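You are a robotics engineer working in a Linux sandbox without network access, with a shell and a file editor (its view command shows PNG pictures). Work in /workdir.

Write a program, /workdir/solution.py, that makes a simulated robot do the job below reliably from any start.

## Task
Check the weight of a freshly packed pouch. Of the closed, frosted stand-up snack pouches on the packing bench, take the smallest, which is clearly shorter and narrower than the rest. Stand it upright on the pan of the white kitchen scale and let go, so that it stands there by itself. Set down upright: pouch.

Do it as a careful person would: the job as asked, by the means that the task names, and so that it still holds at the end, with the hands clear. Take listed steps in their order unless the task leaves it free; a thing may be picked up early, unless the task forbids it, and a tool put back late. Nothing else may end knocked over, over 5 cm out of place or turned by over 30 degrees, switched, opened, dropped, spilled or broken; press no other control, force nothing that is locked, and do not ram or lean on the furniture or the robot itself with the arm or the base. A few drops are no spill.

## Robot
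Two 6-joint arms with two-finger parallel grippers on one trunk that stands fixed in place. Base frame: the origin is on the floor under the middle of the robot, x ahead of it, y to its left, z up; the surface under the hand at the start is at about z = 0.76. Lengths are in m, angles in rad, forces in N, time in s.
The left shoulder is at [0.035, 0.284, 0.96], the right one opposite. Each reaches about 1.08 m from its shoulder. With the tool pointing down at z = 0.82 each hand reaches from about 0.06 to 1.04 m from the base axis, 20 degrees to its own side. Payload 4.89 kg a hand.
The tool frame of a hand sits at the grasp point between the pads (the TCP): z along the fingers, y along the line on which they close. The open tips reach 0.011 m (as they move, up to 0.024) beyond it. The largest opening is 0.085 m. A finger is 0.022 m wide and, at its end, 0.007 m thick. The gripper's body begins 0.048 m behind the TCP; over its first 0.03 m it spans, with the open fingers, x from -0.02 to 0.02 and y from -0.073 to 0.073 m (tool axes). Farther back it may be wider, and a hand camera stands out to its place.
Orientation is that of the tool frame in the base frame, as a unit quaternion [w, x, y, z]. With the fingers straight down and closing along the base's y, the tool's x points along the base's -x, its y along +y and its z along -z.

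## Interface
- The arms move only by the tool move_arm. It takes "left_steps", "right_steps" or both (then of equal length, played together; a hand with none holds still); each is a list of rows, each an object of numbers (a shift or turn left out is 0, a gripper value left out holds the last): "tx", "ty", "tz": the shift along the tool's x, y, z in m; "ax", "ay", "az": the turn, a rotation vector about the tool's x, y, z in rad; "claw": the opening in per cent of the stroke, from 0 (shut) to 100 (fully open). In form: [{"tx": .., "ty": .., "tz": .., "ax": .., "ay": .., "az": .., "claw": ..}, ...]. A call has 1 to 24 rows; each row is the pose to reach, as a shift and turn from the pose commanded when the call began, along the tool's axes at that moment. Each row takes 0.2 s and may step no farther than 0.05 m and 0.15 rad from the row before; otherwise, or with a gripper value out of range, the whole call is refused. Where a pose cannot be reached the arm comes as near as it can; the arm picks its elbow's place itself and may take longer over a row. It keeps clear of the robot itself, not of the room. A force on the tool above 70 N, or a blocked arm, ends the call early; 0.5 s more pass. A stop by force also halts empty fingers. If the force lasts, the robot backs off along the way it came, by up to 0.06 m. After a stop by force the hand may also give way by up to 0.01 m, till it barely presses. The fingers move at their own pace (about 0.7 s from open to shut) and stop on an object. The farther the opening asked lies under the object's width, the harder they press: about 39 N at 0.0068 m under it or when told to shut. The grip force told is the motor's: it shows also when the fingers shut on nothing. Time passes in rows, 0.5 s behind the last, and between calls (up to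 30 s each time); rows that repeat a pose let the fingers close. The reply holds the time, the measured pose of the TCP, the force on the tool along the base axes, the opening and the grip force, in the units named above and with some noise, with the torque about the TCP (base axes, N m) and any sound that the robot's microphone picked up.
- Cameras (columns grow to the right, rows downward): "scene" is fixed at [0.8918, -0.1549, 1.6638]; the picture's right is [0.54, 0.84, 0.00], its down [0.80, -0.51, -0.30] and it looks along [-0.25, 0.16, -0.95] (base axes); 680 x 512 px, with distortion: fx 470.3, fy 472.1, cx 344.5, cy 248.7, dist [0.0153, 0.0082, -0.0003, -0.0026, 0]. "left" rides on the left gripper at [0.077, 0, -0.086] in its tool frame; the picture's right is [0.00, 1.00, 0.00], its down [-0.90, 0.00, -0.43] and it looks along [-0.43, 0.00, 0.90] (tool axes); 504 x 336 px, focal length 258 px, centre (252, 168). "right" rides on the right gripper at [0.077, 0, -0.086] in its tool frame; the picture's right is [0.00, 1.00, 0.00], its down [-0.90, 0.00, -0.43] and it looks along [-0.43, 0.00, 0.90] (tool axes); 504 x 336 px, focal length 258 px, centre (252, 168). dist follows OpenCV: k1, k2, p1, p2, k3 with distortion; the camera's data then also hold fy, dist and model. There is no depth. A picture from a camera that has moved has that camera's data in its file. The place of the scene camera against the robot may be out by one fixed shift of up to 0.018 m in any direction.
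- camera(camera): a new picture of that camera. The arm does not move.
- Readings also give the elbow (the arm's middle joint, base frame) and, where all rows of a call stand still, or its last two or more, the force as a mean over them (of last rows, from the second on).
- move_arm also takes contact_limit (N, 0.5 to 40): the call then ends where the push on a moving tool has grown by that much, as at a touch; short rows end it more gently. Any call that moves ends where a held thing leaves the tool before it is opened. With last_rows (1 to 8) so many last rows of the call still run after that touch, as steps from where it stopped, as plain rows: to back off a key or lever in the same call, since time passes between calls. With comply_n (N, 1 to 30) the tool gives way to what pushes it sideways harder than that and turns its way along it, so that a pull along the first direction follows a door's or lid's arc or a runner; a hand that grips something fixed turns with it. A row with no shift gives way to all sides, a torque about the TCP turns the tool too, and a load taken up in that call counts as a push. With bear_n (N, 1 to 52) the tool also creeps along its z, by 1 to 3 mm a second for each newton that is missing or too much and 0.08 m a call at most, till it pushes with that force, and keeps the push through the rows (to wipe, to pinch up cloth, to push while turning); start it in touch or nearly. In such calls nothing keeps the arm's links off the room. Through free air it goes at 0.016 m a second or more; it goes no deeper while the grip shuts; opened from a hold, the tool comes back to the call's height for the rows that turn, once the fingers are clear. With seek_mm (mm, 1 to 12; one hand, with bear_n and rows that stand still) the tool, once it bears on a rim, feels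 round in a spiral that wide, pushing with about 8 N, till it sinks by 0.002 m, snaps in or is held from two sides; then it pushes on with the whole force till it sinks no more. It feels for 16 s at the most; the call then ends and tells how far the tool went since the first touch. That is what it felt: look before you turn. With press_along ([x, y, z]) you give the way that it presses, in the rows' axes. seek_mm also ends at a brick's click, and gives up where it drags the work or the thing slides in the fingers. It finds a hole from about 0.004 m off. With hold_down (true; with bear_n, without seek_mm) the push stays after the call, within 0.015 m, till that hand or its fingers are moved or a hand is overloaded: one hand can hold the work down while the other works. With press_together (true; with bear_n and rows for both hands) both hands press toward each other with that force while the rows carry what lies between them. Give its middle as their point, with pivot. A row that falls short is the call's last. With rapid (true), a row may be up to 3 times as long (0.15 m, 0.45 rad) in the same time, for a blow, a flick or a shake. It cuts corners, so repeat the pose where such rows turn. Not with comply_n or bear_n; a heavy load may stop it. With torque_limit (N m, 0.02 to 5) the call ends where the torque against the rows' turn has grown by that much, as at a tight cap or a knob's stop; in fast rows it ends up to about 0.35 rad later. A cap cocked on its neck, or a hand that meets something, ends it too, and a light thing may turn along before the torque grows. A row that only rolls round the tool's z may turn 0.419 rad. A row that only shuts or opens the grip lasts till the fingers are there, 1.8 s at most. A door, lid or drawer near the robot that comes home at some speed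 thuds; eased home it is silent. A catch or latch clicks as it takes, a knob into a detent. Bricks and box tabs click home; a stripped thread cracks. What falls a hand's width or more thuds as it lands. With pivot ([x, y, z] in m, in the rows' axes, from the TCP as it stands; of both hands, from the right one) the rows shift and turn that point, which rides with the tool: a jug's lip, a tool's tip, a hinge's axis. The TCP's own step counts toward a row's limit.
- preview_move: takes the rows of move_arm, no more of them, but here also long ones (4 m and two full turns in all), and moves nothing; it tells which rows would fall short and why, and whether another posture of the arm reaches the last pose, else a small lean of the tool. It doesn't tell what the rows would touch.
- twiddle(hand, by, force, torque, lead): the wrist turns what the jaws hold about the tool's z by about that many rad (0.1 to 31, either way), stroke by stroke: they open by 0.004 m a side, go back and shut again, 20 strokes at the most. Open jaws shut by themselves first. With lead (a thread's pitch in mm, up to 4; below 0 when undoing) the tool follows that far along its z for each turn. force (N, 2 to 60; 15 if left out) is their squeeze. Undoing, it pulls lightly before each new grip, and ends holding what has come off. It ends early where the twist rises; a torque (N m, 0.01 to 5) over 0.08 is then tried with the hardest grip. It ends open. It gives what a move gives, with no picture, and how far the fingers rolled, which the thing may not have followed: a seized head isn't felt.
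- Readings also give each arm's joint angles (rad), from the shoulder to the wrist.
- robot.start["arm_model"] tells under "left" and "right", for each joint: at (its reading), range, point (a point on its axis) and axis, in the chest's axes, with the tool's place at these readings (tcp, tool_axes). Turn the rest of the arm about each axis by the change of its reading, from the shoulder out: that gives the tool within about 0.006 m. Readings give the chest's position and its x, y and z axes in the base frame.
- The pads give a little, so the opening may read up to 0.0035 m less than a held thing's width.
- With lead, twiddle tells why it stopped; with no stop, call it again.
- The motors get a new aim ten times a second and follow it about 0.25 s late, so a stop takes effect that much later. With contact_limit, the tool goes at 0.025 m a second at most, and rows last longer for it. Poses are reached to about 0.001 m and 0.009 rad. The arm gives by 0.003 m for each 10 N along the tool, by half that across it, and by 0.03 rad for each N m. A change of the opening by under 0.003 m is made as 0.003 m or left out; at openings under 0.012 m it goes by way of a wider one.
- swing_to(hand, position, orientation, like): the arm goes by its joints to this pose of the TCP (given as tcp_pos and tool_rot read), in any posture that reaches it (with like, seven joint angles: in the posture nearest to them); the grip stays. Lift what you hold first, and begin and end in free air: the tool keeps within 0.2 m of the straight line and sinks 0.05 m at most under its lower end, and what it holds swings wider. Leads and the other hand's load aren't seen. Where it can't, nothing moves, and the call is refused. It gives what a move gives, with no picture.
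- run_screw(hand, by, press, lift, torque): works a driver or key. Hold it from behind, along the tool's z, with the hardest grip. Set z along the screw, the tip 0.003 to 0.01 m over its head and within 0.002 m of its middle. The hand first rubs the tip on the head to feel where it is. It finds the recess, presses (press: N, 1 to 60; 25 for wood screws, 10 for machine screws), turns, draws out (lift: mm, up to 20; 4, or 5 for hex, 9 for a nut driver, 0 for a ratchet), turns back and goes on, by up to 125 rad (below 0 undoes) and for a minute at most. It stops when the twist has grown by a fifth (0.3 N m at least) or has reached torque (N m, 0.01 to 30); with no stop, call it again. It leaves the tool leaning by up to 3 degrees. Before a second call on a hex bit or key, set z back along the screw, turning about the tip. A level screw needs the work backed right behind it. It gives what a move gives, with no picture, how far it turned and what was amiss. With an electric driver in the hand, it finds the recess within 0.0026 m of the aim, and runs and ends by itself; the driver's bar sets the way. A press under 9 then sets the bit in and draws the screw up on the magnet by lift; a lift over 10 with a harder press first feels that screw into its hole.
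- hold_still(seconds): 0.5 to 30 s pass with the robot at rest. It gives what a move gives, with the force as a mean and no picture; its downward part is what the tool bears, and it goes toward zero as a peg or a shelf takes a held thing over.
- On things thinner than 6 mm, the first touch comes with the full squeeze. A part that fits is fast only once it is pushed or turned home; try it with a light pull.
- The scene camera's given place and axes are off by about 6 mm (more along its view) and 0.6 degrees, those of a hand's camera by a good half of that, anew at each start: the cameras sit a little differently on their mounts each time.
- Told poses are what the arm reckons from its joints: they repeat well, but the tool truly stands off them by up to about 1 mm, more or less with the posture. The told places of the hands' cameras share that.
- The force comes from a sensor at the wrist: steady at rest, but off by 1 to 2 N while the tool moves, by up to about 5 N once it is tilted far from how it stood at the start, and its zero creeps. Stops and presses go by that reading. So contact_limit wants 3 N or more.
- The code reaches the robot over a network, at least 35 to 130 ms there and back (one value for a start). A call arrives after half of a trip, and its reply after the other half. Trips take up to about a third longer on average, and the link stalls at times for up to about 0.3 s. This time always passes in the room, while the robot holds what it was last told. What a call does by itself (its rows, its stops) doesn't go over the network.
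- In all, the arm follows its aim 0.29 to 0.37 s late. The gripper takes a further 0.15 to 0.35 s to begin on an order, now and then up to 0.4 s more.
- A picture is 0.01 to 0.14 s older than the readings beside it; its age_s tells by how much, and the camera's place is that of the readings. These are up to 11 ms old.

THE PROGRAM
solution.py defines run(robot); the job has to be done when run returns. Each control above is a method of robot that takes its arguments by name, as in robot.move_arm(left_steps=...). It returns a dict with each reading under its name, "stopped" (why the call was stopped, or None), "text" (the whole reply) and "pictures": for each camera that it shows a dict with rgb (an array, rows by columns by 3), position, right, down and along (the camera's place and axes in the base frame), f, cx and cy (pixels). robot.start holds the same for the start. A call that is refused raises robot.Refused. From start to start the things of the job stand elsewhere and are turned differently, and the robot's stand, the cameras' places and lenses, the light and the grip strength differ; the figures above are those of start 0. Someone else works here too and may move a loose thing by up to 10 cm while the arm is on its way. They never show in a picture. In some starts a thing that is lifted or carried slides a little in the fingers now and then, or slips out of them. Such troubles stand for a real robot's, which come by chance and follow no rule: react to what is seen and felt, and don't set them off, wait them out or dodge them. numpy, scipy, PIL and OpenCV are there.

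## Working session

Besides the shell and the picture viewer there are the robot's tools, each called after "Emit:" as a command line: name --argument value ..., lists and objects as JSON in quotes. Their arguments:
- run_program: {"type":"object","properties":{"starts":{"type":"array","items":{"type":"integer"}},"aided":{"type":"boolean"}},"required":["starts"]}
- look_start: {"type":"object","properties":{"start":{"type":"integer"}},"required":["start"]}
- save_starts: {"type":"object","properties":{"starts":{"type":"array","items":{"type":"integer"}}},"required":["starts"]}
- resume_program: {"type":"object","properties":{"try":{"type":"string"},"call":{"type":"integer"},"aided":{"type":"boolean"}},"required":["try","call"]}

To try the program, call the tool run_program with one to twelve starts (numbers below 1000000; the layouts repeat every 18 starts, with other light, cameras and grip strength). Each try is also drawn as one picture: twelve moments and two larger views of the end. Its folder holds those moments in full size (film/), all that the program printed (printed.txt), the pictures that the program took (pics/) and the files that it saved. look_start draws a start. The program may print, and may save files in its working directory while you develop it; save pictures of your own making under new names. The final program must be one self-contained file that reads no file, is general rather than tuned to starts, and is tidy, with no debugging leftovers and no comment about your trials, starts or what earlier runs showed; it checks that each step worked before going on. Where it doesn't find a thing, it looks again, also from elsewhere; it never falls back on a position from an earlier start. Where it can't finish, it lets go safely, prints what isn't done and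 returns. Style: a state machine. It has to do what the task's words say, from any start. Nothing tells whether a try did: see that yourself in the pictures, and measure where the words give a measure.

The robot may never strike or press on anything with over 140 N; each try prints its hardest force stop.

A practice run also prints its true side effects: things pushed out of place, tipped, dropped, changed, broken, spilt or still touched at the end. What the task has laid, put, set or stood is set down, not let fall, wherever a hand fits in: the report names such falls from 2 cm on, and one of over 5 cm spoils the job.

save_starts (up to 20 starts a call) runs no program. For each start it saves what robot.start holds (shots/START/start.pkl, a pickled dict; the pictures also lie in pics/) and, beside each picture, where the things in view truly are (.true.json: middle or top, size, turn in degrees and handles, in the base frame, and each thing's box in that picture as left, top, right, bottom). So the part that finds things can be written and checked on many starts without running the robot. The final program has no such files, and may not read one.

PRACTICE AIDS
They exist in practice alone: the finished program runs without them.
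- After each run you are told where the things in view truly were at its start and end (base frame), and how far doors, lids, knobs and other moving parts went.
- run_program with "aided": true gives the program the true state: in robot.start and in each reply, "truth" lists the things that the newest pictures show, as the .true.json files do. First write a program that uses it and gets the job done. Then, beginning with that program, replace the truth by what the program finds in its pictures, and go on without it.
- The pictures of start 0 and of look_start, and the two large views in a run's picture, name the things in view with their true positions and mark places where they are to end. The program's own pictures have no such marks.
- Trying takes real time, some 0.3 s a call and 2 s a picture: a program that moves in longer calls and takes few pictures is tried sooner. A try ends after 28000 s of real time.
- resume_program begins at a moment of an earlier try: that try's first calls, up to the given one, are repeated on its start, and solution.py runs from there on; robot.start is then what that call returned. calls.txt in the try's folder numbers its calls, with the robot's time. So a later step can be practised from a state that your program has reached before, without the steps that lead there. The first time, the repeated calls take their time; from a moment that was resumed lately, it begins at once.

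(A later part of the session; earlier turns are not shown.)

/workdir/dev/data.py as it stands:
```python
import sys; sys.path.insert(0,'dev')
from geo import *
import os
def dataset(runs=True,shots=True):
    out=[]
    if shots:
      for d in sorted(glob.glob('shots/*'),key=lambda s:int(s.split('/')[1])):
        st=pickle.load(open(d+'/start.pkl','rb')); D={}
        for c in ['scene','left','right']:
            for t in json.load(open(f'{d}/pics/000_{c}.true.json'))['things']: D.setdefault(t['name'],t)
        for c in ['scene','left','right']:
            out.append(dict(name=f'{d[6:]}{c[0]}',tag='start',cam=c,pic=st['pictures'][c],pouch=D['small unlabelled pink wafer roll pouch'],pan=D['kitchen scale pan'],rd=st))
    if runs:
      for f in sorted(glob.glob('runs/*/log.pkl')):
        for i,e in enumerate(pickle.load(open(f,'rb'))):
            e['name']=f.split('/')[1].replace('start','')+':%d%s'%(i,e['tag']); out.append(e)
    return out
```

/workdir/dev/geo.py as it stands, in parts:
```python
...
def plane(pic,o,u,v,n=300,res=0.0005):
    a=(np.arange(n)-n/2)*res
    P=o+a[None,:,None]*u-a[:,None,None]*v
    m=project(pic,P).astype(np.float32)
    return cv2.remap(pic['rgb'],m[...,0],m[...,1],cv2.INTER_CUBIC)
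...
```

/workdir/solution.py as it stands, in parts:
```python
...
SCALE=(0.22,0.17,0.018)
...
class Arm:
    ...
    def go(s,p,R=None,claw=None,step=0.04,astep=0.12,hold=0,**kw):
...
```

View /workdir/pics/a.png

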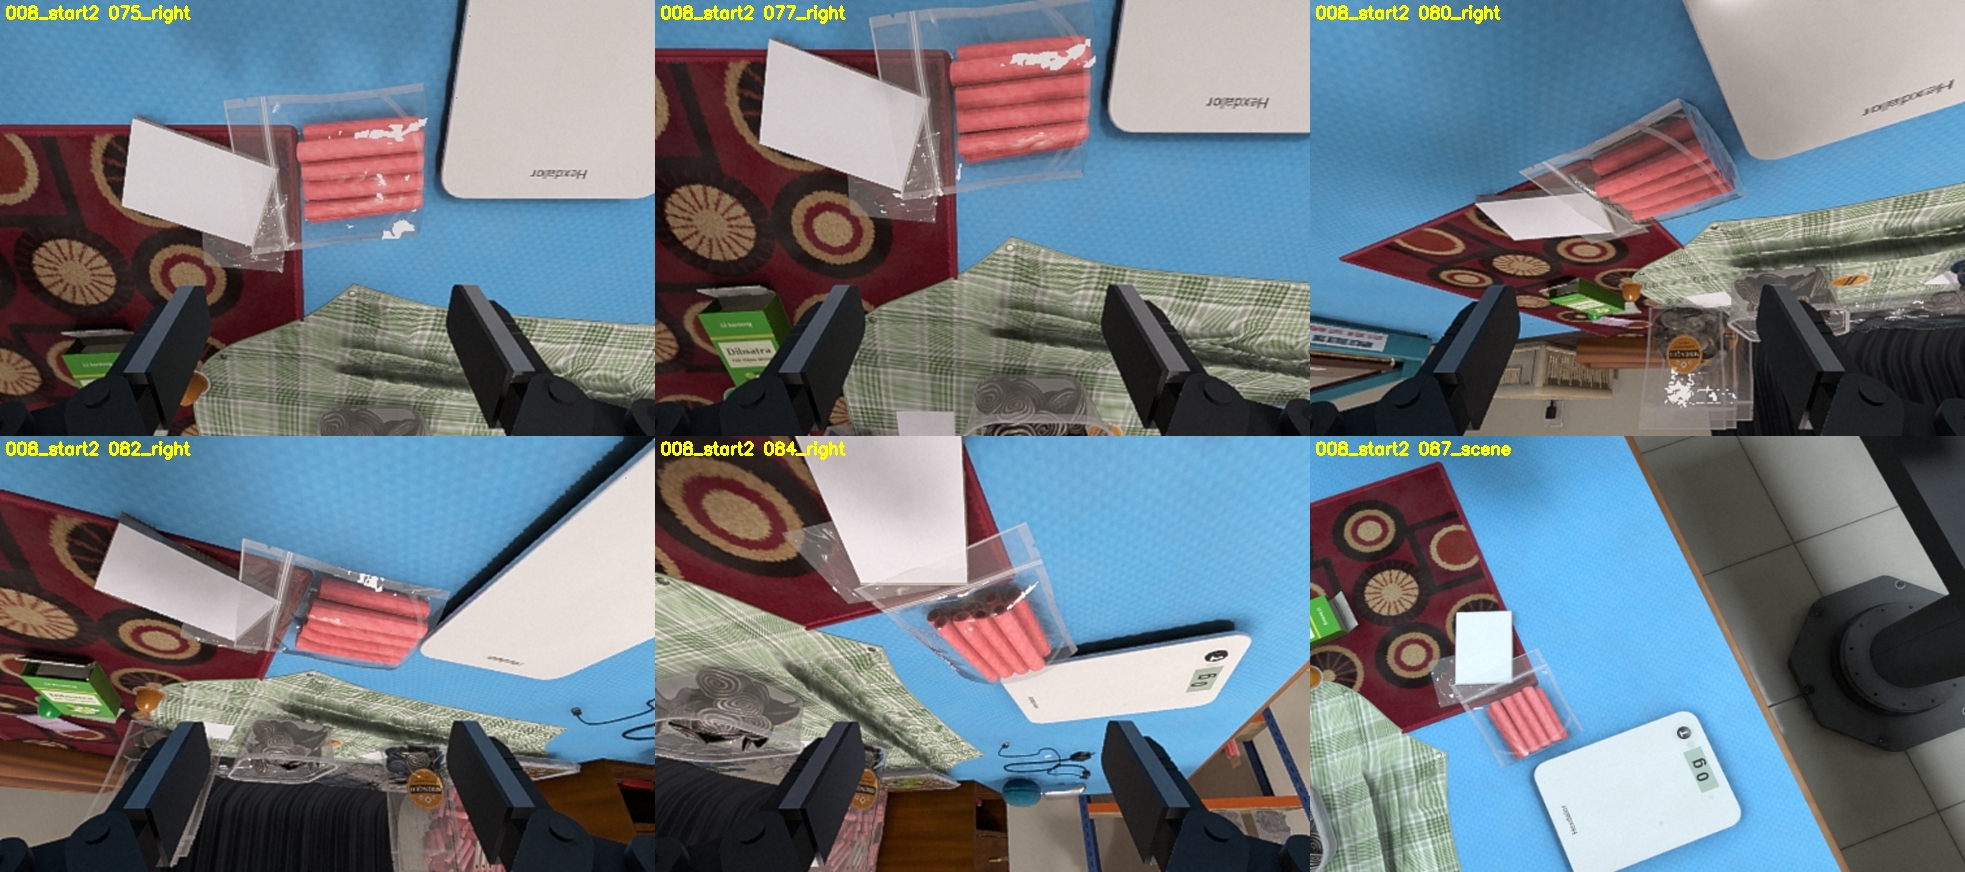

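```bash
cd /workdir; cat > dev/main.py <<'EOF'
"""Stand the smallest snack pouch on the pan of the kitchen scale.

The film is all but invisible, so the pouch is found by its bundle of pink wafer
rolls, and told from the larger pouches by that bundle's size. One hand pinches the
seal from above, carries the pouch low, lowers it till the pan bears it and lets go.
"""
import itertools
from dataclasses import dataclass
from enum import Enum, auto

import cv2
import numpy as np
from scipy.optimize import minimize
from scipy.spatial.transform import Rotation

BENCH_Z = 0.76
BENCH_AREA = np.array([[0.30, -0.65], [1.15, 0.65]])
UP = np.array([0.0, 0.0, 1.0])

POUCH_WIDTH, POUCH_HEIGHT = 0.123, 0.135
ROLLS_STANDING = (0.074, 0.027, 0.083)   # the bundle: along its heading, across, high
ROLLS_LYING = (0.080, 0.070, 0.026)
SCALE_SIZE = (0.22, 0.17)                # heading: from the display to the pan
SCALE_TOP = BENCH_Z + 0.018
PAN_CENTRE, PAN_HALF = (0.018, 0.0), 0.07
TARE_BUTTON = np.array([-0.086, -0.055])

PINCH_BELOW_TOP = 0.014                  # middle of the seal, under the pouch's top edge
PINCH_AHEAD = 0.012                      # middle of the pads' contact, beyond the TCP
CARRY_LIFT = 0.042
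BEARING_FORCE = 0.8                      # a little more than the pouch weighs
OPEN, AJAR, SHUT = 100, 70, 0
MAX_PICKS, MAX_LOOKS, MAX_SEARCHES, MAX_CORRECTIONS = 10, 6, 6, 2


# ---------------------------------------------------------------- geometry

def wrap(angle, period=2 * np.pi):
    return (angle + period / 2) % period - period / 2


def ramp(x, zero, one):
    return np.clip((x - zero) / (one - zero), 0, 1)


def distance(a, b):
    return np.linalg.norm(a[:2] - b[:2])


def heading(origin, target):
    return np.arctan2(target[1] - origin[1], target[0] - origin[0])


def axes(yaw):
    """Rows: the directions along and across a heading."""
    return np.array([[np.cos(yaw), np.sin(yaw)], [-np.sin(yaw), np.cos(yaw)]])


def outline(pose, length, width, chamfer):
    """Corners of a chamfered rectangle at pose = (x, y, yaw)."""
    a, b = length / 2, width / 2
    half = np.array([[a, b - chamfer], [a - chamfer, b], [chamfer - a, b], [-a, b - chamfer]])
    return pose[:2] + np.vstack([half, -half]) @ axes(pose[2])


def turn(axis, angle):
    x, y, z = axis
    cross = np.array([[0, -z, y], [z, 0, -x], [-y, x, 0.0]])
    return np.eye(3) + np.sin(angle) * cross + (1 - np.cos(angle)) * cross @ cross


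# A tool pose is (x, y, z, yaw, lean, tilt). With the angles at zero the fingers point
# down and close along y. Tilt swings them forward, in the plane of the pads; lean
# swings them to the left, out of that plane.
DOWN = np.diag([-1.0, 1.0, -1.0])


def tool_axes(pose):
    yaw, lean, tilt = pose[3:]
    return turn(UP, yaw) @ turn((1, 0, 0), lean) @ turn((0, 1, 0), -tilt) @ DOWN


def moved(pose, up=0.0, back=0.0):
    """The pose raised, and drawn back along the fingers."""
    return np.r_[pose[:3] + up * UP - back * tool_axes(pose)[:, 2], pose[3:]]


def pinch_pose(xy, floor, yaw, lean, tilt):
    """The pose whose pads close on the seal of a pouch that stands at xy."""
    seal = np.r_[xy, floor + POUCH_HEIGHT - PINCH_BELOW_TOP, yaw, lean, tilt]
    return moved(seal, back=PINCH_AHEAD)


def view_pose(pinch):
    """A pose over a pinch from which the hand's camera looks along the seal."""
    pose = pinch.copy()
    pose[5] = max(pose[5], 0.15)
    return moved(pose, up=0.02, back=0.08)


# ---------------------------------------------------------------- vision

@dataclass
class Pouch:
    xy: np.ndarray
    yaw: float
    floor: float
    standing: bool
    score: float


@dataclass
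class Scale:
    xy: np.ndarray
    yaw: float

    @property
    def pan(self):
        return self.xy + PAN_CENTRE @ axes(self.yaw)

    def covers(self, xy, margin):
        return np.all(np.abs(axes(self.yaw) @ (xy - self.xy)) < np.array(SCALE_SIZE) / 2 - margin)

    def pan_margin(self, pouch):
        """How far inside the pan's edge the whole pouch stays."""
        ends = pouch.xy + np.outer([-0.5, 0.5], POUCH_WIDTH * axes(pouch.yaw)[0])
        return PAN_HALF - np.abs((ends - self.pan) @ axes(self.yaw).T).max()


def project(picture, points):
    rays = points - np.asarray(picture["position"])
    depth = np.maximum(rays @ picture["along"], 1e-3)
    x, y = (np.clip(rays @ picture[axis] / depth, -2, 2) for axis in ("right", "down"))
    k1, k2, p1, p2, k3 = picture.get("dist", (0,) * 5)
    r = x * x + y * y
    gain = 1 + r * (k1 + r * (k2 + r * k3))
    x, y = (x * gain + 2 * p1 * x * y + p2 * (r + 2 * x * x),
            y * gain + 2 * p2 * x * y + p1 * (r + 2 * y * y))
    return picture["f"] * x + picture["cx"], picture.get("fy", picture["f"]) * y + picture["cy"]


class TopView:
    """An image of a picture, mapped onto a level plane at height z."""

    def __init__(self, picture, image, z, area, cell):
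        self.origin, self.cell, self.z = area[0], cell, z
        self.eye = np.asarray(picture["position"])
        x, y = np.meshgrid(*(np.arange(low, high + cell / 2, cell) for low, high in area.T))
        u, v = project(picture, np.stack([x, y, np.full_like(x, z)], -1))
        self.map = cv2.remap(np.float32(image), np.float32(u), np.float32(v), cv2.INTER_LINEAR)

    def fill(self, points):
        mask = np.zeros(self.map.shape, np.uint8)
        hull = cv2.convexHull(np.int32(np.round(16 * (points - self.origin) / self.cell)))
        cv2.fillConvexPoly(mask, hull, 255, cv2.LINE_AA, 4)
        return mask / np.float32(255)

    def seen_at(self, points, z):
        """Where points at another height appear in this view."""
        return self.eye[:2] + (points - self.eye[:2]) * (self.eye[2] - self.z) / (self.eye[2] - z)

    def peak(self, values):
        return self.origin + self.cell * np.array(cv2.minMaxLoc(values)[3])


def around(xy, radius):
    return np.array([xy - radius, xy + radius])


def morph(image, operation, size):
    return cv2.morphologyEx(image, operation, cv2.getStructuringElement(cv2.MORPH_ELLIPSE, (size, size)))


def best_pose(score, seeds):
    steps = np.vstack([np.zeros(3), np.diag([0.008, 0.008, 0.2])])
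    fits = [minimize(lambda pose: -score(pose), seed, method="Nelder-Mead",
                     options=dict(initial_simplex=seed + steps, xatol=1e-3, fatol=1e-3))
            for seed in seeds]
    best = min(fits, key=lambda fit: fit.fun)
    return best.x, -best.fun


def levels(picture):
    """The picture's colours, smoothed and relative to its own brightness."""
    rgb = cv2.GaussianBlur(np.float32(picture["rgb"]), (0, 0), 0.7) + 8
    return rgb / np.percentile(rgb.max(2), 80)


def pinkness(picture):
    red, green, blue = np.moveaxis(levels(picture), 2, 0)
    redder, bluer = np.log(red / green), np.log(blue / green)
    return (ramp(redder, 0.25, 0.42) * ramp(redder, 0.92, 0.76) * ramp(bluer, -0.20, -0.08)
            * ramp(bluer, 0.36, 0.22) * ramp(red - 0.25 * redder, 0.32, 0.52))


def whiteness(picture):
    """1 for white, -1 for other colours, 0 for what may hide the scale: black and pink."""
    rgb = levels(picture)
    light = rgb.max(2)
    greener = rgb[..., 1] / np.maximum(rgb[..., 0], rgb[..., 2])
    white = ramp(rgb.min(2) / light, 0.70, 0.80) * ramp(light, 0.45, 0.65) * ramp(greener, 1.06, 1.02)
    return white - (1 - white) * ramp(light, 0.35, 0.55) * (1 - pinkness(picture))


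def fit_rolls(picture, pink, seed, floor, standing):
    """Fit a box to the pink: its top has to be pink, and nothing beyond its outline."""
    length, width, height = ROLLS_STANDING if standing else ROLLS_LYING
    eye = np.asarray(picture["position"])
    xy = eye[:2] + (seed[:2] - eye[:2]) * (eye[2] - floor - height) / (eye[2] - seed[2])
    view = TopView(picture, pink, floor + height, around(xy, 0.09), 0.001)
    solid = morph(morph(morph(view.map, cv2.MORPH_OPEN, 3), cv2.MORPH_CLOSE, 9), cv2.MORPH_OPEN, 7)

    def score(pose):
        top = outline(pose, length, width, 0.006)
        body = view.fill(np.vstack([top, view.seen_at(top, floor)]))
        return (solid * (view.fill(top) + body - 1)).sum() * view.cell ** 2 / (length * width)

    pose, fit = best_pose(score, [np.r_[xy, yaw] for yaw in np.arange(4) * np.pi / 4])
    return Pouch(pose[:2], pose[2], floor, standing, fit)


def find_pouch(picture, scale, area=BENCH_AREA):
    """The small pouch, standing or lying, on the bench or on the scale; or None."""
    pink = pinkness(picture)
    z = BENCH_Z + ROLLS_STANDING[2]
    view = TopView(picture, pink, z, area, 0.002)
    density = cv2.GaussianBlur(morph(view.map, cv2.MORPH_OPEN, 3), (0, 0), 8)
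    fits = []
    for _ in range(3):
        if density.max() < 0.08:
            break
        seed = np.r_[view.peak(density), z]
        density *= 1 - view.fill(outline(seed * (1, 1, 0), 0.14, 0.14, 0.04))
        for standing in (True, False):
            fit = fit_rolls(picture, pink, seed, BENCH_Z, standing)
            if scale and scale.covers(fit.xy, 0.02):
                fit = fit_rolls(picture, pink, seed, SCALE_TOP, standing)
            fits.append(fit)
    return max((fit for fit in fits if fit.score > (0.25 if fit.standing else 0.6)),
               key=lambda fit: fit.score, default=None)


def find_scale(picture, known=None):
    """The scale, or None unless enough of its edge shows to fix its place."""
    white = whiteness(picture)

    def template(view, pose):
        rim = view.fill(outline(pose, SCALE_SIZE[0] + 0.05, SCALE_SIZE[1] + 0.05, 0.025))
        return 2 * view.fill(outline(pose, *SCALE_SIZE, 0.012)) - rim

    wide = TopView(picture, white, SCALE_TOP, around(known.xy, 0.3) if known else BENCH_AREA, 0.005)
    stamp = TopView(picture, white, SCALE_TOP, around(np.zeros(2), 0.175), 0.005)
    matches = {yaw: cv2.filter2D(wide.map, -1, template(stamp, np.array([0, 0, yaw])),
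                                 borderType=cv2.BORDER_CONSTANT) for yaw in np.arange(12) * np.pi / 12}
    yaw = max(matches, key=lambda yaw: matches[yaw].max())
    seed = np.r_[wide.peak(matches[yaw]), yaw]
    view = TopView(picture, white, SCALE_TOP, around(seed[:2], 0.2), 0.002)

    def score(pose):
        shape = template(view, pose)
        return (view.map * shape).sum() / np.abs(shape).sum()

    pose, fit = best_pose(score, [seed])
    shape = template(view, pose)
    agreement = (view.map * shape).sum() / max(np.abs(view.map * shape).sum(), 1)
    shifted = max(score(pose + np.r_[0.012 * sign * axis, 0]) for axis in axes(pose[2]) for sign in (-1, 1))
    if fit < 0.45 or agreement < 0.75 or fit - shifted < 0.035:
        return None

    def button_contrast(yaw):
        spot = np.r_[pose[:2] + TARE_BUTTON @ axes(yaw), yaw]
        button, ring = view.fill(outline(spot, 0.014, 0.014, 0.004)), view.fill(outline(spot, 0.04, 0.04, 0.012))
        return np.average(view.map, weights=ring) - np.average(view.map, weights=button)

    # The tare button marks the display's end; unseen, that end is taken as unchanged.
    before = known.yaw if known else 0.0
    yaw = before + wrap(pose[2] - before, np.pi)
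    if button_contrast(yaw + np.pi) > max(button_contrast(yaw), 0) + 0.35:
        yaw += np.pi
    return Scale(pose[:2], yaw)


# ---------------------------------------------------------------- arms

class Stopped(Exception):
    """A move ended before it reached its pose."""


class Arm:
    def __init__(self, robot, hand):
        self.robot, self.hand = robot, hand
        self.side = 1 if hand == "left" else -1
        model = robot.start["arm_model"][hand]
        chest = np.array(robot.start["chest position"])
        joints = [i for i, axis in enumerate(model["axis"]) if np.linalg.norm(axis) > 0.5]
        self.home, self.limits, self.joint_axes = (np.array(model[key])[joints] for key in ("at", "range", "axis"))
        self.joint_points = np.array(model["point"])[joints] + chest
        self.home_tcp, self.home_axes = np.array(model["tcp"]) + chest, np.array(model["tool_axes"]).T
        self.reply = robot.start
        self.pose = self.measured_pose()

    def reading(self, name):
        return self.reply[f"{self.hand}_{name}"]

    def measured_pose(self):
        rotation = Rotation.from_quat(np.roll(self.reading("tool_rot"), -1)) * Rotation.from_matrix(DOWN)
        return np.r_[self.reading("tcp_pos"), rotation.as_euler("ZXY") * (1, 1, -1)]

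    def bearing(self, xy):
        """The heading from this arm's shoulder to a place."""
        return heading(self.joint_points[0], xy)

    def forward(self, angles):
        """The tool's place and axes at these joint angles, and the Jacobian."""
        rotation, shift, directions, points = np.eye(3), np.zeros(3), [], []
        for axis, point, angle in zip(self.joint_axes, self.joint_points, angles - self.home):
            directions.append(rotation @ axis)
            points.append(rotation @ point + shift)
            rotation = rotation @ turn(axis, angle)
            shift = points[-1] - rotation @ point
        tcp = rotation @ self.home_tcp + shift
        return tcp, rotation @ self.home_axes, np.c_[np.cross(directions, tcp - points), directions].T

    def reaches(self, pose, elbow_bend=0.35):
        """Whether the arm gets there with its elbow still bent and its wrist off the stops."""
        angles, goal = self.home, tool_axes(pose)
        for _ in range(25):
            tcp, rotation, jacobian = self.forward(angles)
            error = np.r_[pose[:3] - tcp, Rotation.from_matrix(goal @ rotation.T).as_rotvec()]
            if np.linalg.norm(error) < 1e-3:
                return angles[2] > elbow_bend and abs(angles[5]) < 2.85 and abs(np.sin(angles[4])) > 0.3
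            step = jacobian.T @ np.linalg.solve(jacobian @ jacobian.T + 1e-4 * np.eye(6), error)
            angles = np.clip(angles + step * min(1, 0.5 / np.abs(step).max()), *self.limits.T)
        return False

    def move(self, goal, speed=0.2, claw=None, rest=0, **options):
        """Go straight to a pose, and stay there for `rest` rows."""
        change = goal - self.pose
        turn_step = min(0.12, speed)
        count = int(max(np.linalg.norm(change[:3]) / (0.2 * speed), np.abs(change[3:]).sum() / turn_step)) + 1
        self.follow([self.pose + change * (i + 1) / count for i in range(count)] + [goal] * rest, claw, **options)

    def follow(self, path, claw=None, **options):
        for first in range(0, len(path), 24):
            frame, rows = tool_axes(self.pose), []
            for pose in path[first:first + 24]:
                values = np.r_[frame.T @ (pose[:3] - self.pose[:3]),
                               Rotation.from_matrix(frame.T @ tool_axes(pose)).as_rotvec()]
                rows.append(dict(zip(("tx", "ty", "tz", "ax", "ay", "az"), values.tolist())))
                if claw is not None:
                    rows[-1]["claw"] = claw
            self.reply = self.robot.move_arm(**{f"{self.hand}_steps": rows}, **options)
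            self.pose = pose
            if self.reply["stopped"] or np.linalg.norm(pose[:3] - self.reading("tcp_pos")) > 0.008:
                self.pose = self.measured_pose()
                raise Stopped(self.reply["stopped"] or "the pose is out of reach")

    def grip(self, claw):
        self.move(self.pose, claw=claw, rest=2)

    def holds(self):
        return self.reading("opening") > 0.0006 and self.reading("gripper_force") > 3

    def upward_force(self):
        return self.reply.get(f"{self.hand}_mean force", self.reading("wrist_force"))[2]

    def park(self):
        """Go out of the other arm's way, with the camera on the bench's middle."""
        parked = np.array([0.34, 0.56 * self.side, 1.10, -0.9 * self.side, 0.0, 0.5])
        if not np.allclose(self.pose, parked):
            self.rise()
            self.move(parked, claw=OPEN)

    def rise(self):
        """Get the fingers above the pouch's top."""
        missing = SCALE_TOP + POUCH_HEIGHT + 0.045 - self.pose[2]
        if missing > 0.005:
            self.move(moved(self.pose, up=0.5 * missing, back=0.5 * missing / tool_axes(self.pose)[2, 2] * -1), 0.1)


@dataclass
class Plan:
    arm: Arm
    yaw: float
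    lean: float
    tilt: float


def placing_pose(arm, scale, yaw, tilt):
    """The pose that stands the pouch on the pan, best along a diagonal, where it has most room."""
    bearing = arm.bearing(scale.pan)
    options = scale.yaw + np.arange(24) * np.pi / 12
    options = [option for option in bearing + wrap(options - bearing) if abs(option - bearing) < 1.9]
    options.sort(key=lambda option: 0.4 * abs(option - yaw) + abs(wrap(option - scale.yaw - np.pi / 4, np.pi / 2)))
    for option in options:
        pose = pinch_pose(scale.pan, SCALE_TOP, option, 0.0, tilt)
        if arm.reaches(moved(pose, up=0.03)) and arm.reaches(view_pose(pose), 0.25):
            return pose
    return None


def make_plan(arms, pouch, scale, preferred=None):
    """The arm and the most upright hand that reach both the pouch and the pan."""
    options = []
    for arm, flip, tilt, lean in itertools.product(arms, (0, np.pi), range(0, 50, 5), (0, 6, -6, 12, -12, 20, -20)):
        bearing = arm.bearing(pouch.xy)
        aside = wrap(pouch.yaw + flip - bearing)
        if abs(aside) < 1.9:
            cost = tilt / 10 + abs(lean) / 4 + 0.3 * abs(aside)
            if preferred and (arm is not preferred.arm or abs(bearing + aside - preferred.yaw) > np.pi / 2):
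                cost += 1.5
            options.append((cost, Plan(arm, bearing + aside, np.radians(lean), np.radians(tilt))))
    for _, plan in sorted(options, key=lambda option: option[0]):
        pinch = pinch_pose(pouch.xy, pouch.floor, plan.yaw, plan.lean, plan.tilt)
        if (plan.arm.reaches(moved(pinch, up=CARRY_LIFT)) and plan.arm.reaches(view_pose(pinch), 0.25)
                and placing_pose(plan.arm, scale, plan.yaw, plan.tilt) is not None):
            return plan
    return None


# ---------------------------------------------------------------- the job

class State(Enum):
    SEARCH = auto()
    APPROACH = auto()
    PINCH = auto()
    LIFT = auto()
    CARRY = auto()
    LOWER = auto()
    RELEASE = auto()
    INSPECT = auto()
    CONFIRM = auto()
    RECOVER = auto()
    GIVE_UP = auto()
    END = auto()


class Job:
    def __init__(self, robot):
        self.robot = robot
        self.arms = [Arm(robot, hand) for hand in ("right", "left")]
        self.arm = self.arms[0]
        self.pouch = self.scale = self.plan = self.target = self.trouble = None
        self.scene_error = np.zeros(2)
        self.picks = self.searches = self.corrections = 0

    def run(self):
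        state = State.SEARCH
        while state is not State.END:
            try:
                state = getattr(self, state.name.lower())()
            except (Stopped, self.robot.Refused) as reason:
                print(f"{state.name}: {reason}")
                if state is State.GIVE_UP:
                    return
                state = self.fail(reason) if state is State.RECOVER else State.RECOVER

    def fail(self, trouble):
        self.trouble = trouble
        return State.GIVE_UP

    def picture(self, camera):
        return self.robot.camera(camera=camera)["pictures"][camera]

    def use(self, arm):
        self.arm = arm
        for other in self.arms:
            if other is not arm:
                other.park()

    def look_at_pouch(self):
        """Renew the pouch's place, and the scale's if it shows, with the working hand's camera."""
        picture = self.picture(self.arm.hand)
        self.scale = find_scale(picture, self.scale) or self.scale
        pouch = find_pouch(picture, self.scale, around(self.pouch.xy, 0.2))
        self.pouch = pouch or self.pouch
        return pouch

    def viewpoints(self):
        """Pictures from ever more places: as things stand, with the arms away, then from over the bench."""
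        yield self.picture("scene")
        for arm in self.arms:
            arm.park()
        for camera in ("scene", "right", "left"):
            yield self.picture(camera)
        for arm, x, y in itertools.product(self.arms, (0.50, 0.68), (0.0, 0.3)):
            self.use(arm)
            arm.move(np.array([x, y * arm.side, 1.08, 0.0, 0.0, 0.1]), claw=OPEN)
            yield self.picture(arm.hand)

    def search(self):
        self.searches += 1
        if self.searches > MAX_SEARCHES:
            return self.fail("the pouch is lost from sight again and again")
        pouch = scale = None
        for picture in self.viewpoints():
            scale = scale or find_scale(picture)
            pouch = pouch or find_pouch(picture, scale)
            if pouch and scale:
                self.pouch, self.scale = pouch, scale
                return State.APPROACH
        return self.fail(f"the {'scale' if pouch else 'small pouch'} is not to be seen")

    def approach(self):
        """Hover over the pouch till a look shows it where the hand was aimed."""
        for _ in range(MAX_LOOKS):
            if not self.pouch.standing:
                return self.fail("the pouch has fallen over")
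            self.plan = make_plan(self.arms, self.pouch, self.scale, self.plan)
            if not self.plan:
                return self.fail("no hand reaches both the pouch and the pan")
            self.use(self.plan.arm)
            self.arm.rise()
            aim = self.aim()
            self.arm.move(view_pose(aim), claw=OPEN)
            if not self.look_at_pouch():
                return State.SEARCH
            if self.on_aim(aim, 0.025, 0.2):
                return State.PINCH
        return State.SEARCH

    def aim(self):
        plan = self.plan
        yaw = plan.yaw + wrap(self.pouch.yaw - plan.yaw, np.pi)
        return pinch_pose(self.pouch.xy, self.pouch.floor, yaw, plan.lean, plan.tilt)

    def on_aim(self, aim, shift, twist):
        change = self.aim() - aim
        return self.pouch.standing and np.linalg.norm(change[:3]) < shift and abs(change[3]) < twist

    def pinch(self):
        """Come down round the seal, looking again on the way, and shut the fingers."""
        self.picks += 1
        if self.picks > MAX_PICKS:
            return self.fail("the pouch does not stay in the fingers")
        for height, speed in ((0.04, 0.12), (0.0, 0.07)):
            aim = self.aim()
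            self.arm.move(moved(aim, up=height), speed, claw=OPEN if height else AJAR, contact_limit=None if height else 8)
            if not self.look_at_pouch() or not self.on_aim(aim, 0.015, 0.2):
                return State.RECOVER
        self.arm.grip(SHUT)
        return State.LIFT if self.arm.holds() else State.RECOVER

    def lift(self):
        # Over the pan the pouch only has to clear that.
        height = 0.012 if self.pouch.floor == SCALE_TOP else CARRY_LIFT
        self.arm.move(moved(self.arm.pose, up=height), 0.04, rest=1)
        return State.CARRY if self.arm.holds() else State.RECOVER

    def carry(self):
        """Bring the pouch over the pan, and follow the scale if it has been moved."""
        origin = self.arm.pose
        for _ in range(MAX_LOOKS):
            self.target = placing_pose(self.arm, self.scale, self.arm.pose[3], self.plan.tilt)
            if self.target is None:
                break
            self.arm.move(np.r_[self.target[:2], origin[2], self.target[3:]], 0.07)
            if not self.arm.holds():
                return State.RECOVER
            before = self.scale
            self.look_at_scale()
            if distance(before.pan, self.scale.pan) < 0.004:
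                return State.LOWER
        self.arm.move(origin, 0.07)
        self.target = self.aim()
        return State.LOWER

    def look_at_scale(self):
        idle = next(arm for arm in self.arms if arm is not self.arm)
        for camera in (self.arm.hand, idle.hand, "scene"):
            scale = find_scale(self.picture(camera), self.scale)
            if scale:
                if camera != "scene" or distance(scale.pan, self.scale.pan) > 0.035:
                    self.scale = scale
                return

    def lower(self):
        """Go down in short steps till the pouch's weight has left the hand."""
        self.arm.move(moved(self.arm.pose, up=-0.002), 0.02, rest=3)
        hanging = self.arm.upward_force()
        while self.arm.pose[2] > self.target[2] - 0.004:
            self.arm.move(moved(self.arm.pose, up=-0.0035), 0.02, rest=3)
            if self.arm.upward_force() > hanging + BEARING_FORCE:
                break
        return State.RELEASE if self.arm.holds() else State.RECOVER

    def release(self):
        self.arm.grip(AJAR)
        self.arm.rise()
        self.arm.move(view_pose(self.target), 0.12, claw=OPEN)
        self.pouch.xy = self.target[:2]
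        return State.INSPECT

    def inspect(self):
        """See from close by that the pouch stands well within the pan."""
        if not self.look_at_pouch():
            return State.SEARCH
        if not self.pouch.standing or distance(self.pouch.xy, self.scale.pan) > 0.04:
            return State.APPROACH
        if self.scale.pan_margin(self.pouch) < 0.004 and self.corrections < MAX_CORRECTIONS:
            self.corrections += 1
            return State.APPROACH
        return State.CONFIRM

    def confirm(self):
        """With both hands away, see that the pouch still stands there."""
        self.arm.park()
        for camera in ("scene", self.arm.hand):
            picture = self.picture(camera)
            scale = find_scale(picture, self.scale)
            pouch = scale and find_pouch(picture, scale, around(scale.pan, 0.2))
            if pouch and pouch.standing and distance(pouch.xy, scale.pan) < 0.05:
                print("Done: the small pouch stands on the scale's pan.")
                return State.END
        return State.SEARCH

    def recover(self):
        """After a slip, a miss or a stop: free the hand and find the pouch anew."""
        self.let_go()
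        self.pouch.xy = self.arm.pose[:2]
        self.arm.move(view_pose(np.r_[self.arm.pose[:2], SCALE_TOP + POUCH_HEIGHT, self.arm.pose[3:]]), 0.12)
        return State.APPROACH if self.look_at_pouch() else State.SEARCH

    def let_go(self):
        if self.arm.holds() and self.arm.reading("opening") < 0.01:
            floor = SCALE_TOP if self.scale.covers(self.arm.pose[:2], 0.0) else BENCH_Z
            self.target = pinch_pose(self.arm.pose[:2], floor, *self.arm.pose[3:])
            self.lower()
        self.arm.grip(OPEN)
        self.arm.rise()

    def give_up(self):
        print(f"Not done: the small pouch does not stand on the scale's pan, as {self.trouble}.")
        self.let_go()
        self.arm.park()
        return State.END


def run(robot):
    Job(robot).run()
EOF
cat > dev/harness.py <<'EOF'


# ======== dev harness
import pickle, traceback
_run = run
class _Spy:
    def __init__(s, r):
        s._r = r; s.start = r.start; s.Refused = r.Refused; s.log = []; s.K = {}; s.n = 0; s.state='?'; s.job=None; s._truth(r.start)
    def _truth(s, rep):
        for t in rep.get('truth', []):
            for n in ('small unlabelled', 'scale pan'):
                if n in t['name']:
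                    if n=='scale pan' and n in s.K and np.linalg.norm(np.subtract(s.K[n]['top'],t['top']))>0.003: print('  ## SCALE MOVED',s.K[n]['top'],t['top'],t.get('yaw'))
                    s.K[n] = t
    def camera(s, camera):
        r = s._r.camera(camera=camera); s.n += 1; s._truth(r)
        s.log.append(dict(tag=s.state, cam=camera, n=s.n, pic=r['pictures'][camera], pouch=s.K.get('small unlabelled'), pan=s.K.get('scale pan'), rd={k: v for k, v in r.items() if k not in ('pictures', 'truth','text')}))
        return r
    def move_arm(s, **kw):
        r = s._r.move_arm(**kw); s.n += 1; s._truth(r)
        h = 'left' if 'left_steps' in kw else 'right'; t = s.K.get('small unlabelled')
        p = np.array(r[h + '_tcp_pos']); rel = ''
        if t:
            yaw = (Rotation.from_quat(np.roll(r[h+'_tool_rot'], -1)) * Rotation.from_matrix(DOWN)).as_euler('ZXY')[0]
            rel = 'pouch %s rel %s below %.0f' % (t['centre'], np.round(axes(yaw) @ (np.array(t['centre']) - p)[:2] * 1e3), (p[2] - t['centre'][2]) * 1e3)
        print('  %d t=%.1f %s %s op %.4f g %.0f F %s %s %s' % (s.n, r['t'], h[0], p, r[h + '_opening'], r[h + '_gripper_force'], r.get(h + '_mean force', r[h + '_wrist_force']), rel, (r['stopped'] or '')[:70]))
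        return r
    def __getattr__(s, n):
        f = getattr(s._r, n)
        def g(**kw):
            r = f(**kw); s.n += 1; s._truth(r); return r
        return g
_SPY = None; _TRACE = []
def _wrap_state(name):
    f = getattr(Job, name)
    def g(self):
        _SPY.state = name; _SPY.job = self; print('STATE', name); _TRACE.append(name[:4]); return f(self)
    setattr(Job, name, g)
for _s in State:
    if _s.name != 'END': _wrap_state(_s.name.lower())
_fp, _fs, _mp = find_pouch, find_scale, make_plan
def find_pouch(*a, **k):
    p = _fp(*a, **k); t = _SPY.K.get('small unlabelled')
    if p is None: print('  pouch: none')
    else: print('  pouch: %s yaw %.0f floor %.3f %s %.2f' % (p.xy.round(3), np.degrees(p.yaw), p.floor, 'standing' if p.standing else 'LYING', p.score), '' if not t else 'err %s true %s' % (np.round(axes(p.yaw) @ (p.xy - t['centre'][:2]) * 1e3), t['centre']))
    return p
def find_scale(*a, **k):
    p = _fs(*a, **k); t = _SPY.K.get('scale pan')
    if p is None: print('  scale: none', _SPY.log[-1]['cam'])
    else: print('  scale: %s yaw %.0f' % (p.pan.round(3), np.degrees(p.yaw)), _SPY.log[-1]['cam'], '' if not t else 'err %s' % np.round((p.pan - t['top'][:2]) * 1e3))
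    return p
def make_plan(*a, **k):
    p = _mp(*a, **k)
    if p:
        print('  plan', p.arm.hand, np.degrees([p.yaw, p.lean, p.tilt]).round()); _TRACE.append('[%s l%.0f t%.0f]'%(p.arm.hand[0],np.degrees(p.lean),np.degrees(p.tilt)))
    return p
def run(robot):
    global _SPY
    _SPY = _Spy(robot)
    try: _run(_SPY)
    except Exception: traceback.print_exc(); print(traceback.format_exc())
    pickle.dump(_SPY.log, open('log.pkl', 'wb'))
    t, s = _SPY.K.get('small unlabelled'), _SPY.K.get('scale pan')
    print('\n' * 1800 + 'TRACE', ' '.join(_TRACE), '' if not (t and s) else 'END %s' % np.round((np.array(t['centre']) - s['top']) * 1e3))
EOF
cat dev/main.py dev/harness.py > solution.py
cat > dev/offline.py <<'EOF'
import sys; sys.path.insert(0,'dev')
from data import dataset
import main as M, numpy as np, time, pickle
class Rb: pass
for e in dataset(runs=False):
    if e['cam']!='scene': continue
    t0=time.time(); sc=M.find_scale(e['pic']); p=M.find_pouch(e['pic'],sc); t1=time.time()
    r=Rb(); r.start=e['rd']; arms=[M.Arm(r,h) for h in('right','left')]
    if not(sc and p): print(e['name'],sc,p); continue
    pl=M.make_plan(arms,p,sc); t2=time.time()
    pp=M.placing_pose(pl.arm,sc,pl.yaw,pl.tilt)
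    print(e['name'],'pouch',((p.xy-e['pouch']['centre'][:2])*1e3).round(),p.standing,'%.2f'%p.score,'scale',((sc.pan-e['pan']['top'][:2])*1e3).round(),round(np.degrees(sc.yaw)),pl.arm.hand,np.degrees([pl.yaw,pl.lean,pl.tilt,pp[3]]).round(),'%.1f %.1f'%(t1-t0,t2-t1))
EOF
python3 dev/offline.py
```

```text
0s pouch [-13.   6.] True 0.67 scale [-8. 12.] -1 right [52.  0.  0. 44.] 0.2 0.0
1s pouch [ 6. -8.] True 0.77 scale [ 3. -9.] 0 left [-29.   0.   0. -45.] 0.2 0.0
2s pouch [-7. 16.] True 0.52 scale [-3. 17.] 0 right [16.  0.  0. 45.] 0.2 0.0
3s pouch [  9. -32.] True 0.61 scale [ 11. -30.] 0 left [-16.   0.   0. -45.] 0.2 0.0
4s pouch [-11.   2.] True 0.35 scale [-6.  1.] 0 left [-55.   0.   0. -45.] 0.2 0.0
5s pouch [  8. -10.] True 0.40 scale [ 10. -14.] 0 right [-25.   0.  10. -45.] 0.2 0.0
6s pouch [-11.  -1.] True 0.77 scale [-14.  -2.] 0 right [77.  0.  0. 45.] 0.2 0.0
7s pouch [-16.  23.] True 0.57 scale [-9. 31.] 0 right [ 9.  0. 15. 45.] 0.2 0.4
8s pouch [-11. -22.] True 0.63 scale [ -6. -22.] -1 right [24.  0.  0. 44.] 0.2 0.0
9s pouch [-9. -7.] True 0.76 scale [-10.  -6.] 0 right [-59.   6.   5.  45.] 0.2 0.1
10s pouch [  7. -10.] True 0.47 scale [ 7. -9.] -1 left [ 7.  0.  0. 44.] 0.2 0.0
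11s pouch [-4. 14.] True 0.56 scale [-6. 15.] 0 left [-41.   0.   0. -45.] 0.2 0.0
12s pouch [-3. 13.] True 0.52 scale [-4. 15.] 0 right [11.  0.  0. 45.] 0.2 0.0
13s pouch [-0.  7.] True 0.62 scale [6. 3.] 0 right [11.  0.  0. 45.] 0.2 0.0
14s pouch [-4. 15.] True 0.75 scale [5. 6.] -1 right [26.  0. 10. 44.] 0.2 0.1
15s pouch [18. -4.] True 0.50 scale [14. -3.] 0 left [ -7.   0.   0. -45.] 0.2 0.0
16s pouch [17.  7.] True 0.65 scale [16.  7.] 0 left [ -91.    0.    0. -135.] 0.2 0.0
17s pouch [ -9. -11.] True 0.58 scale [ -1. -10.] 0 left [-40.   0.   0. -45.] 0.2 0.0
18s pouch [24. -7.] True 0.84 scale [25. -6.] 0 right [55.  0. 10. 45.] 0.2 0.0
19s pouch [  8. -15.] True 0.59 scale [  4. -17.] 0 left [-23.   0.   0. -45.] 0.2 0.0
20s pouch [-9. -7.] True 0.33 scale [-3. -8.] 0 right [12.  0.  0. 45.] 0.2 0.0
21s pouch [-12.   1.] True 0.67 scale [-17.   2.] 0 left [-15.   0.   0. -45.] 0.2 0.0
22s pouch [-18.  -1.] True 0.67 scale [-19.  -5.] 1 left [-48.   0.   0. -44.] 0.2 0.0
23s pouch [-6. 11.] True 0.55 scale [-12.  11.] 1 right [-25.   0.  10. -44.] 0.2 0.0
24s pouch [ -2. -15.] True 0.90 scale [ -1. -13.] 0 right [77.  0.  0. 45.] 0.2 0.0
25s pouch [-9. 15.] True 0.91 scale [-3.  8.] -1 right [ 6.  0. 10. 44.] 0.2 0.2
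26s pouch [-25. -13.] True 0.74 scale [-28. -16.] 0 right [25.  0.  0. 45.] 0.2 0.0
27s pouch [-7. 17.] True 0.72 scale [-8. 20.] 0 left [-59.   0.  30. -45.] 0.2 0.2
28s pouch [9. 0.] True 0.70 scale [16.  2.] 0 left [ 7.  0.  0. 45.] 0.2 0.0
29s pouch [7. 2.] True 0.65 scale [1. 1.] 0 left [-45.   0.   0. -45.] 0.2 0.0
30s pouch [-4. -3.] True 0.63 scale [-7. -0.] -1 right [12.  0.  0. 44.] 0.2 0.0
31s pouch [-10.  10.] True 0.53 scale [-14.   8.] 0 right [12.  0.  0. 45.] 0.2 0.0
32s pouch [-1. -5.] True 0.44 scale [  2. -11.] -1 right [19.  0. 10. 44.] 0.2 0.1
33s pouch [-9. -7.] True 0.86 scale [-7. -7.] 0 left [ -6.   0.   0. -45.] 0.2 0.0
34s pouch [-5.  4.] True 0.92 scale [-5.  8.] 0 left [-90.   0.   0. -45.] 0.2 0.0
35s pouch [8. 4.] True 0.50 scale [3. 7.] 0 left [-38.   0.   0. -45.] 0.2 0.0
36s pouch [  7. -19.] True 0.57 scale [  5. -23.] 0 right [54.  0.  5. 45.] 0.2 0.0
37s pouch [ 2. 16.] True 0.57 scale [-2. 14.] 1 left [-29.   0.   0. -44.] 0.2 0.0
```

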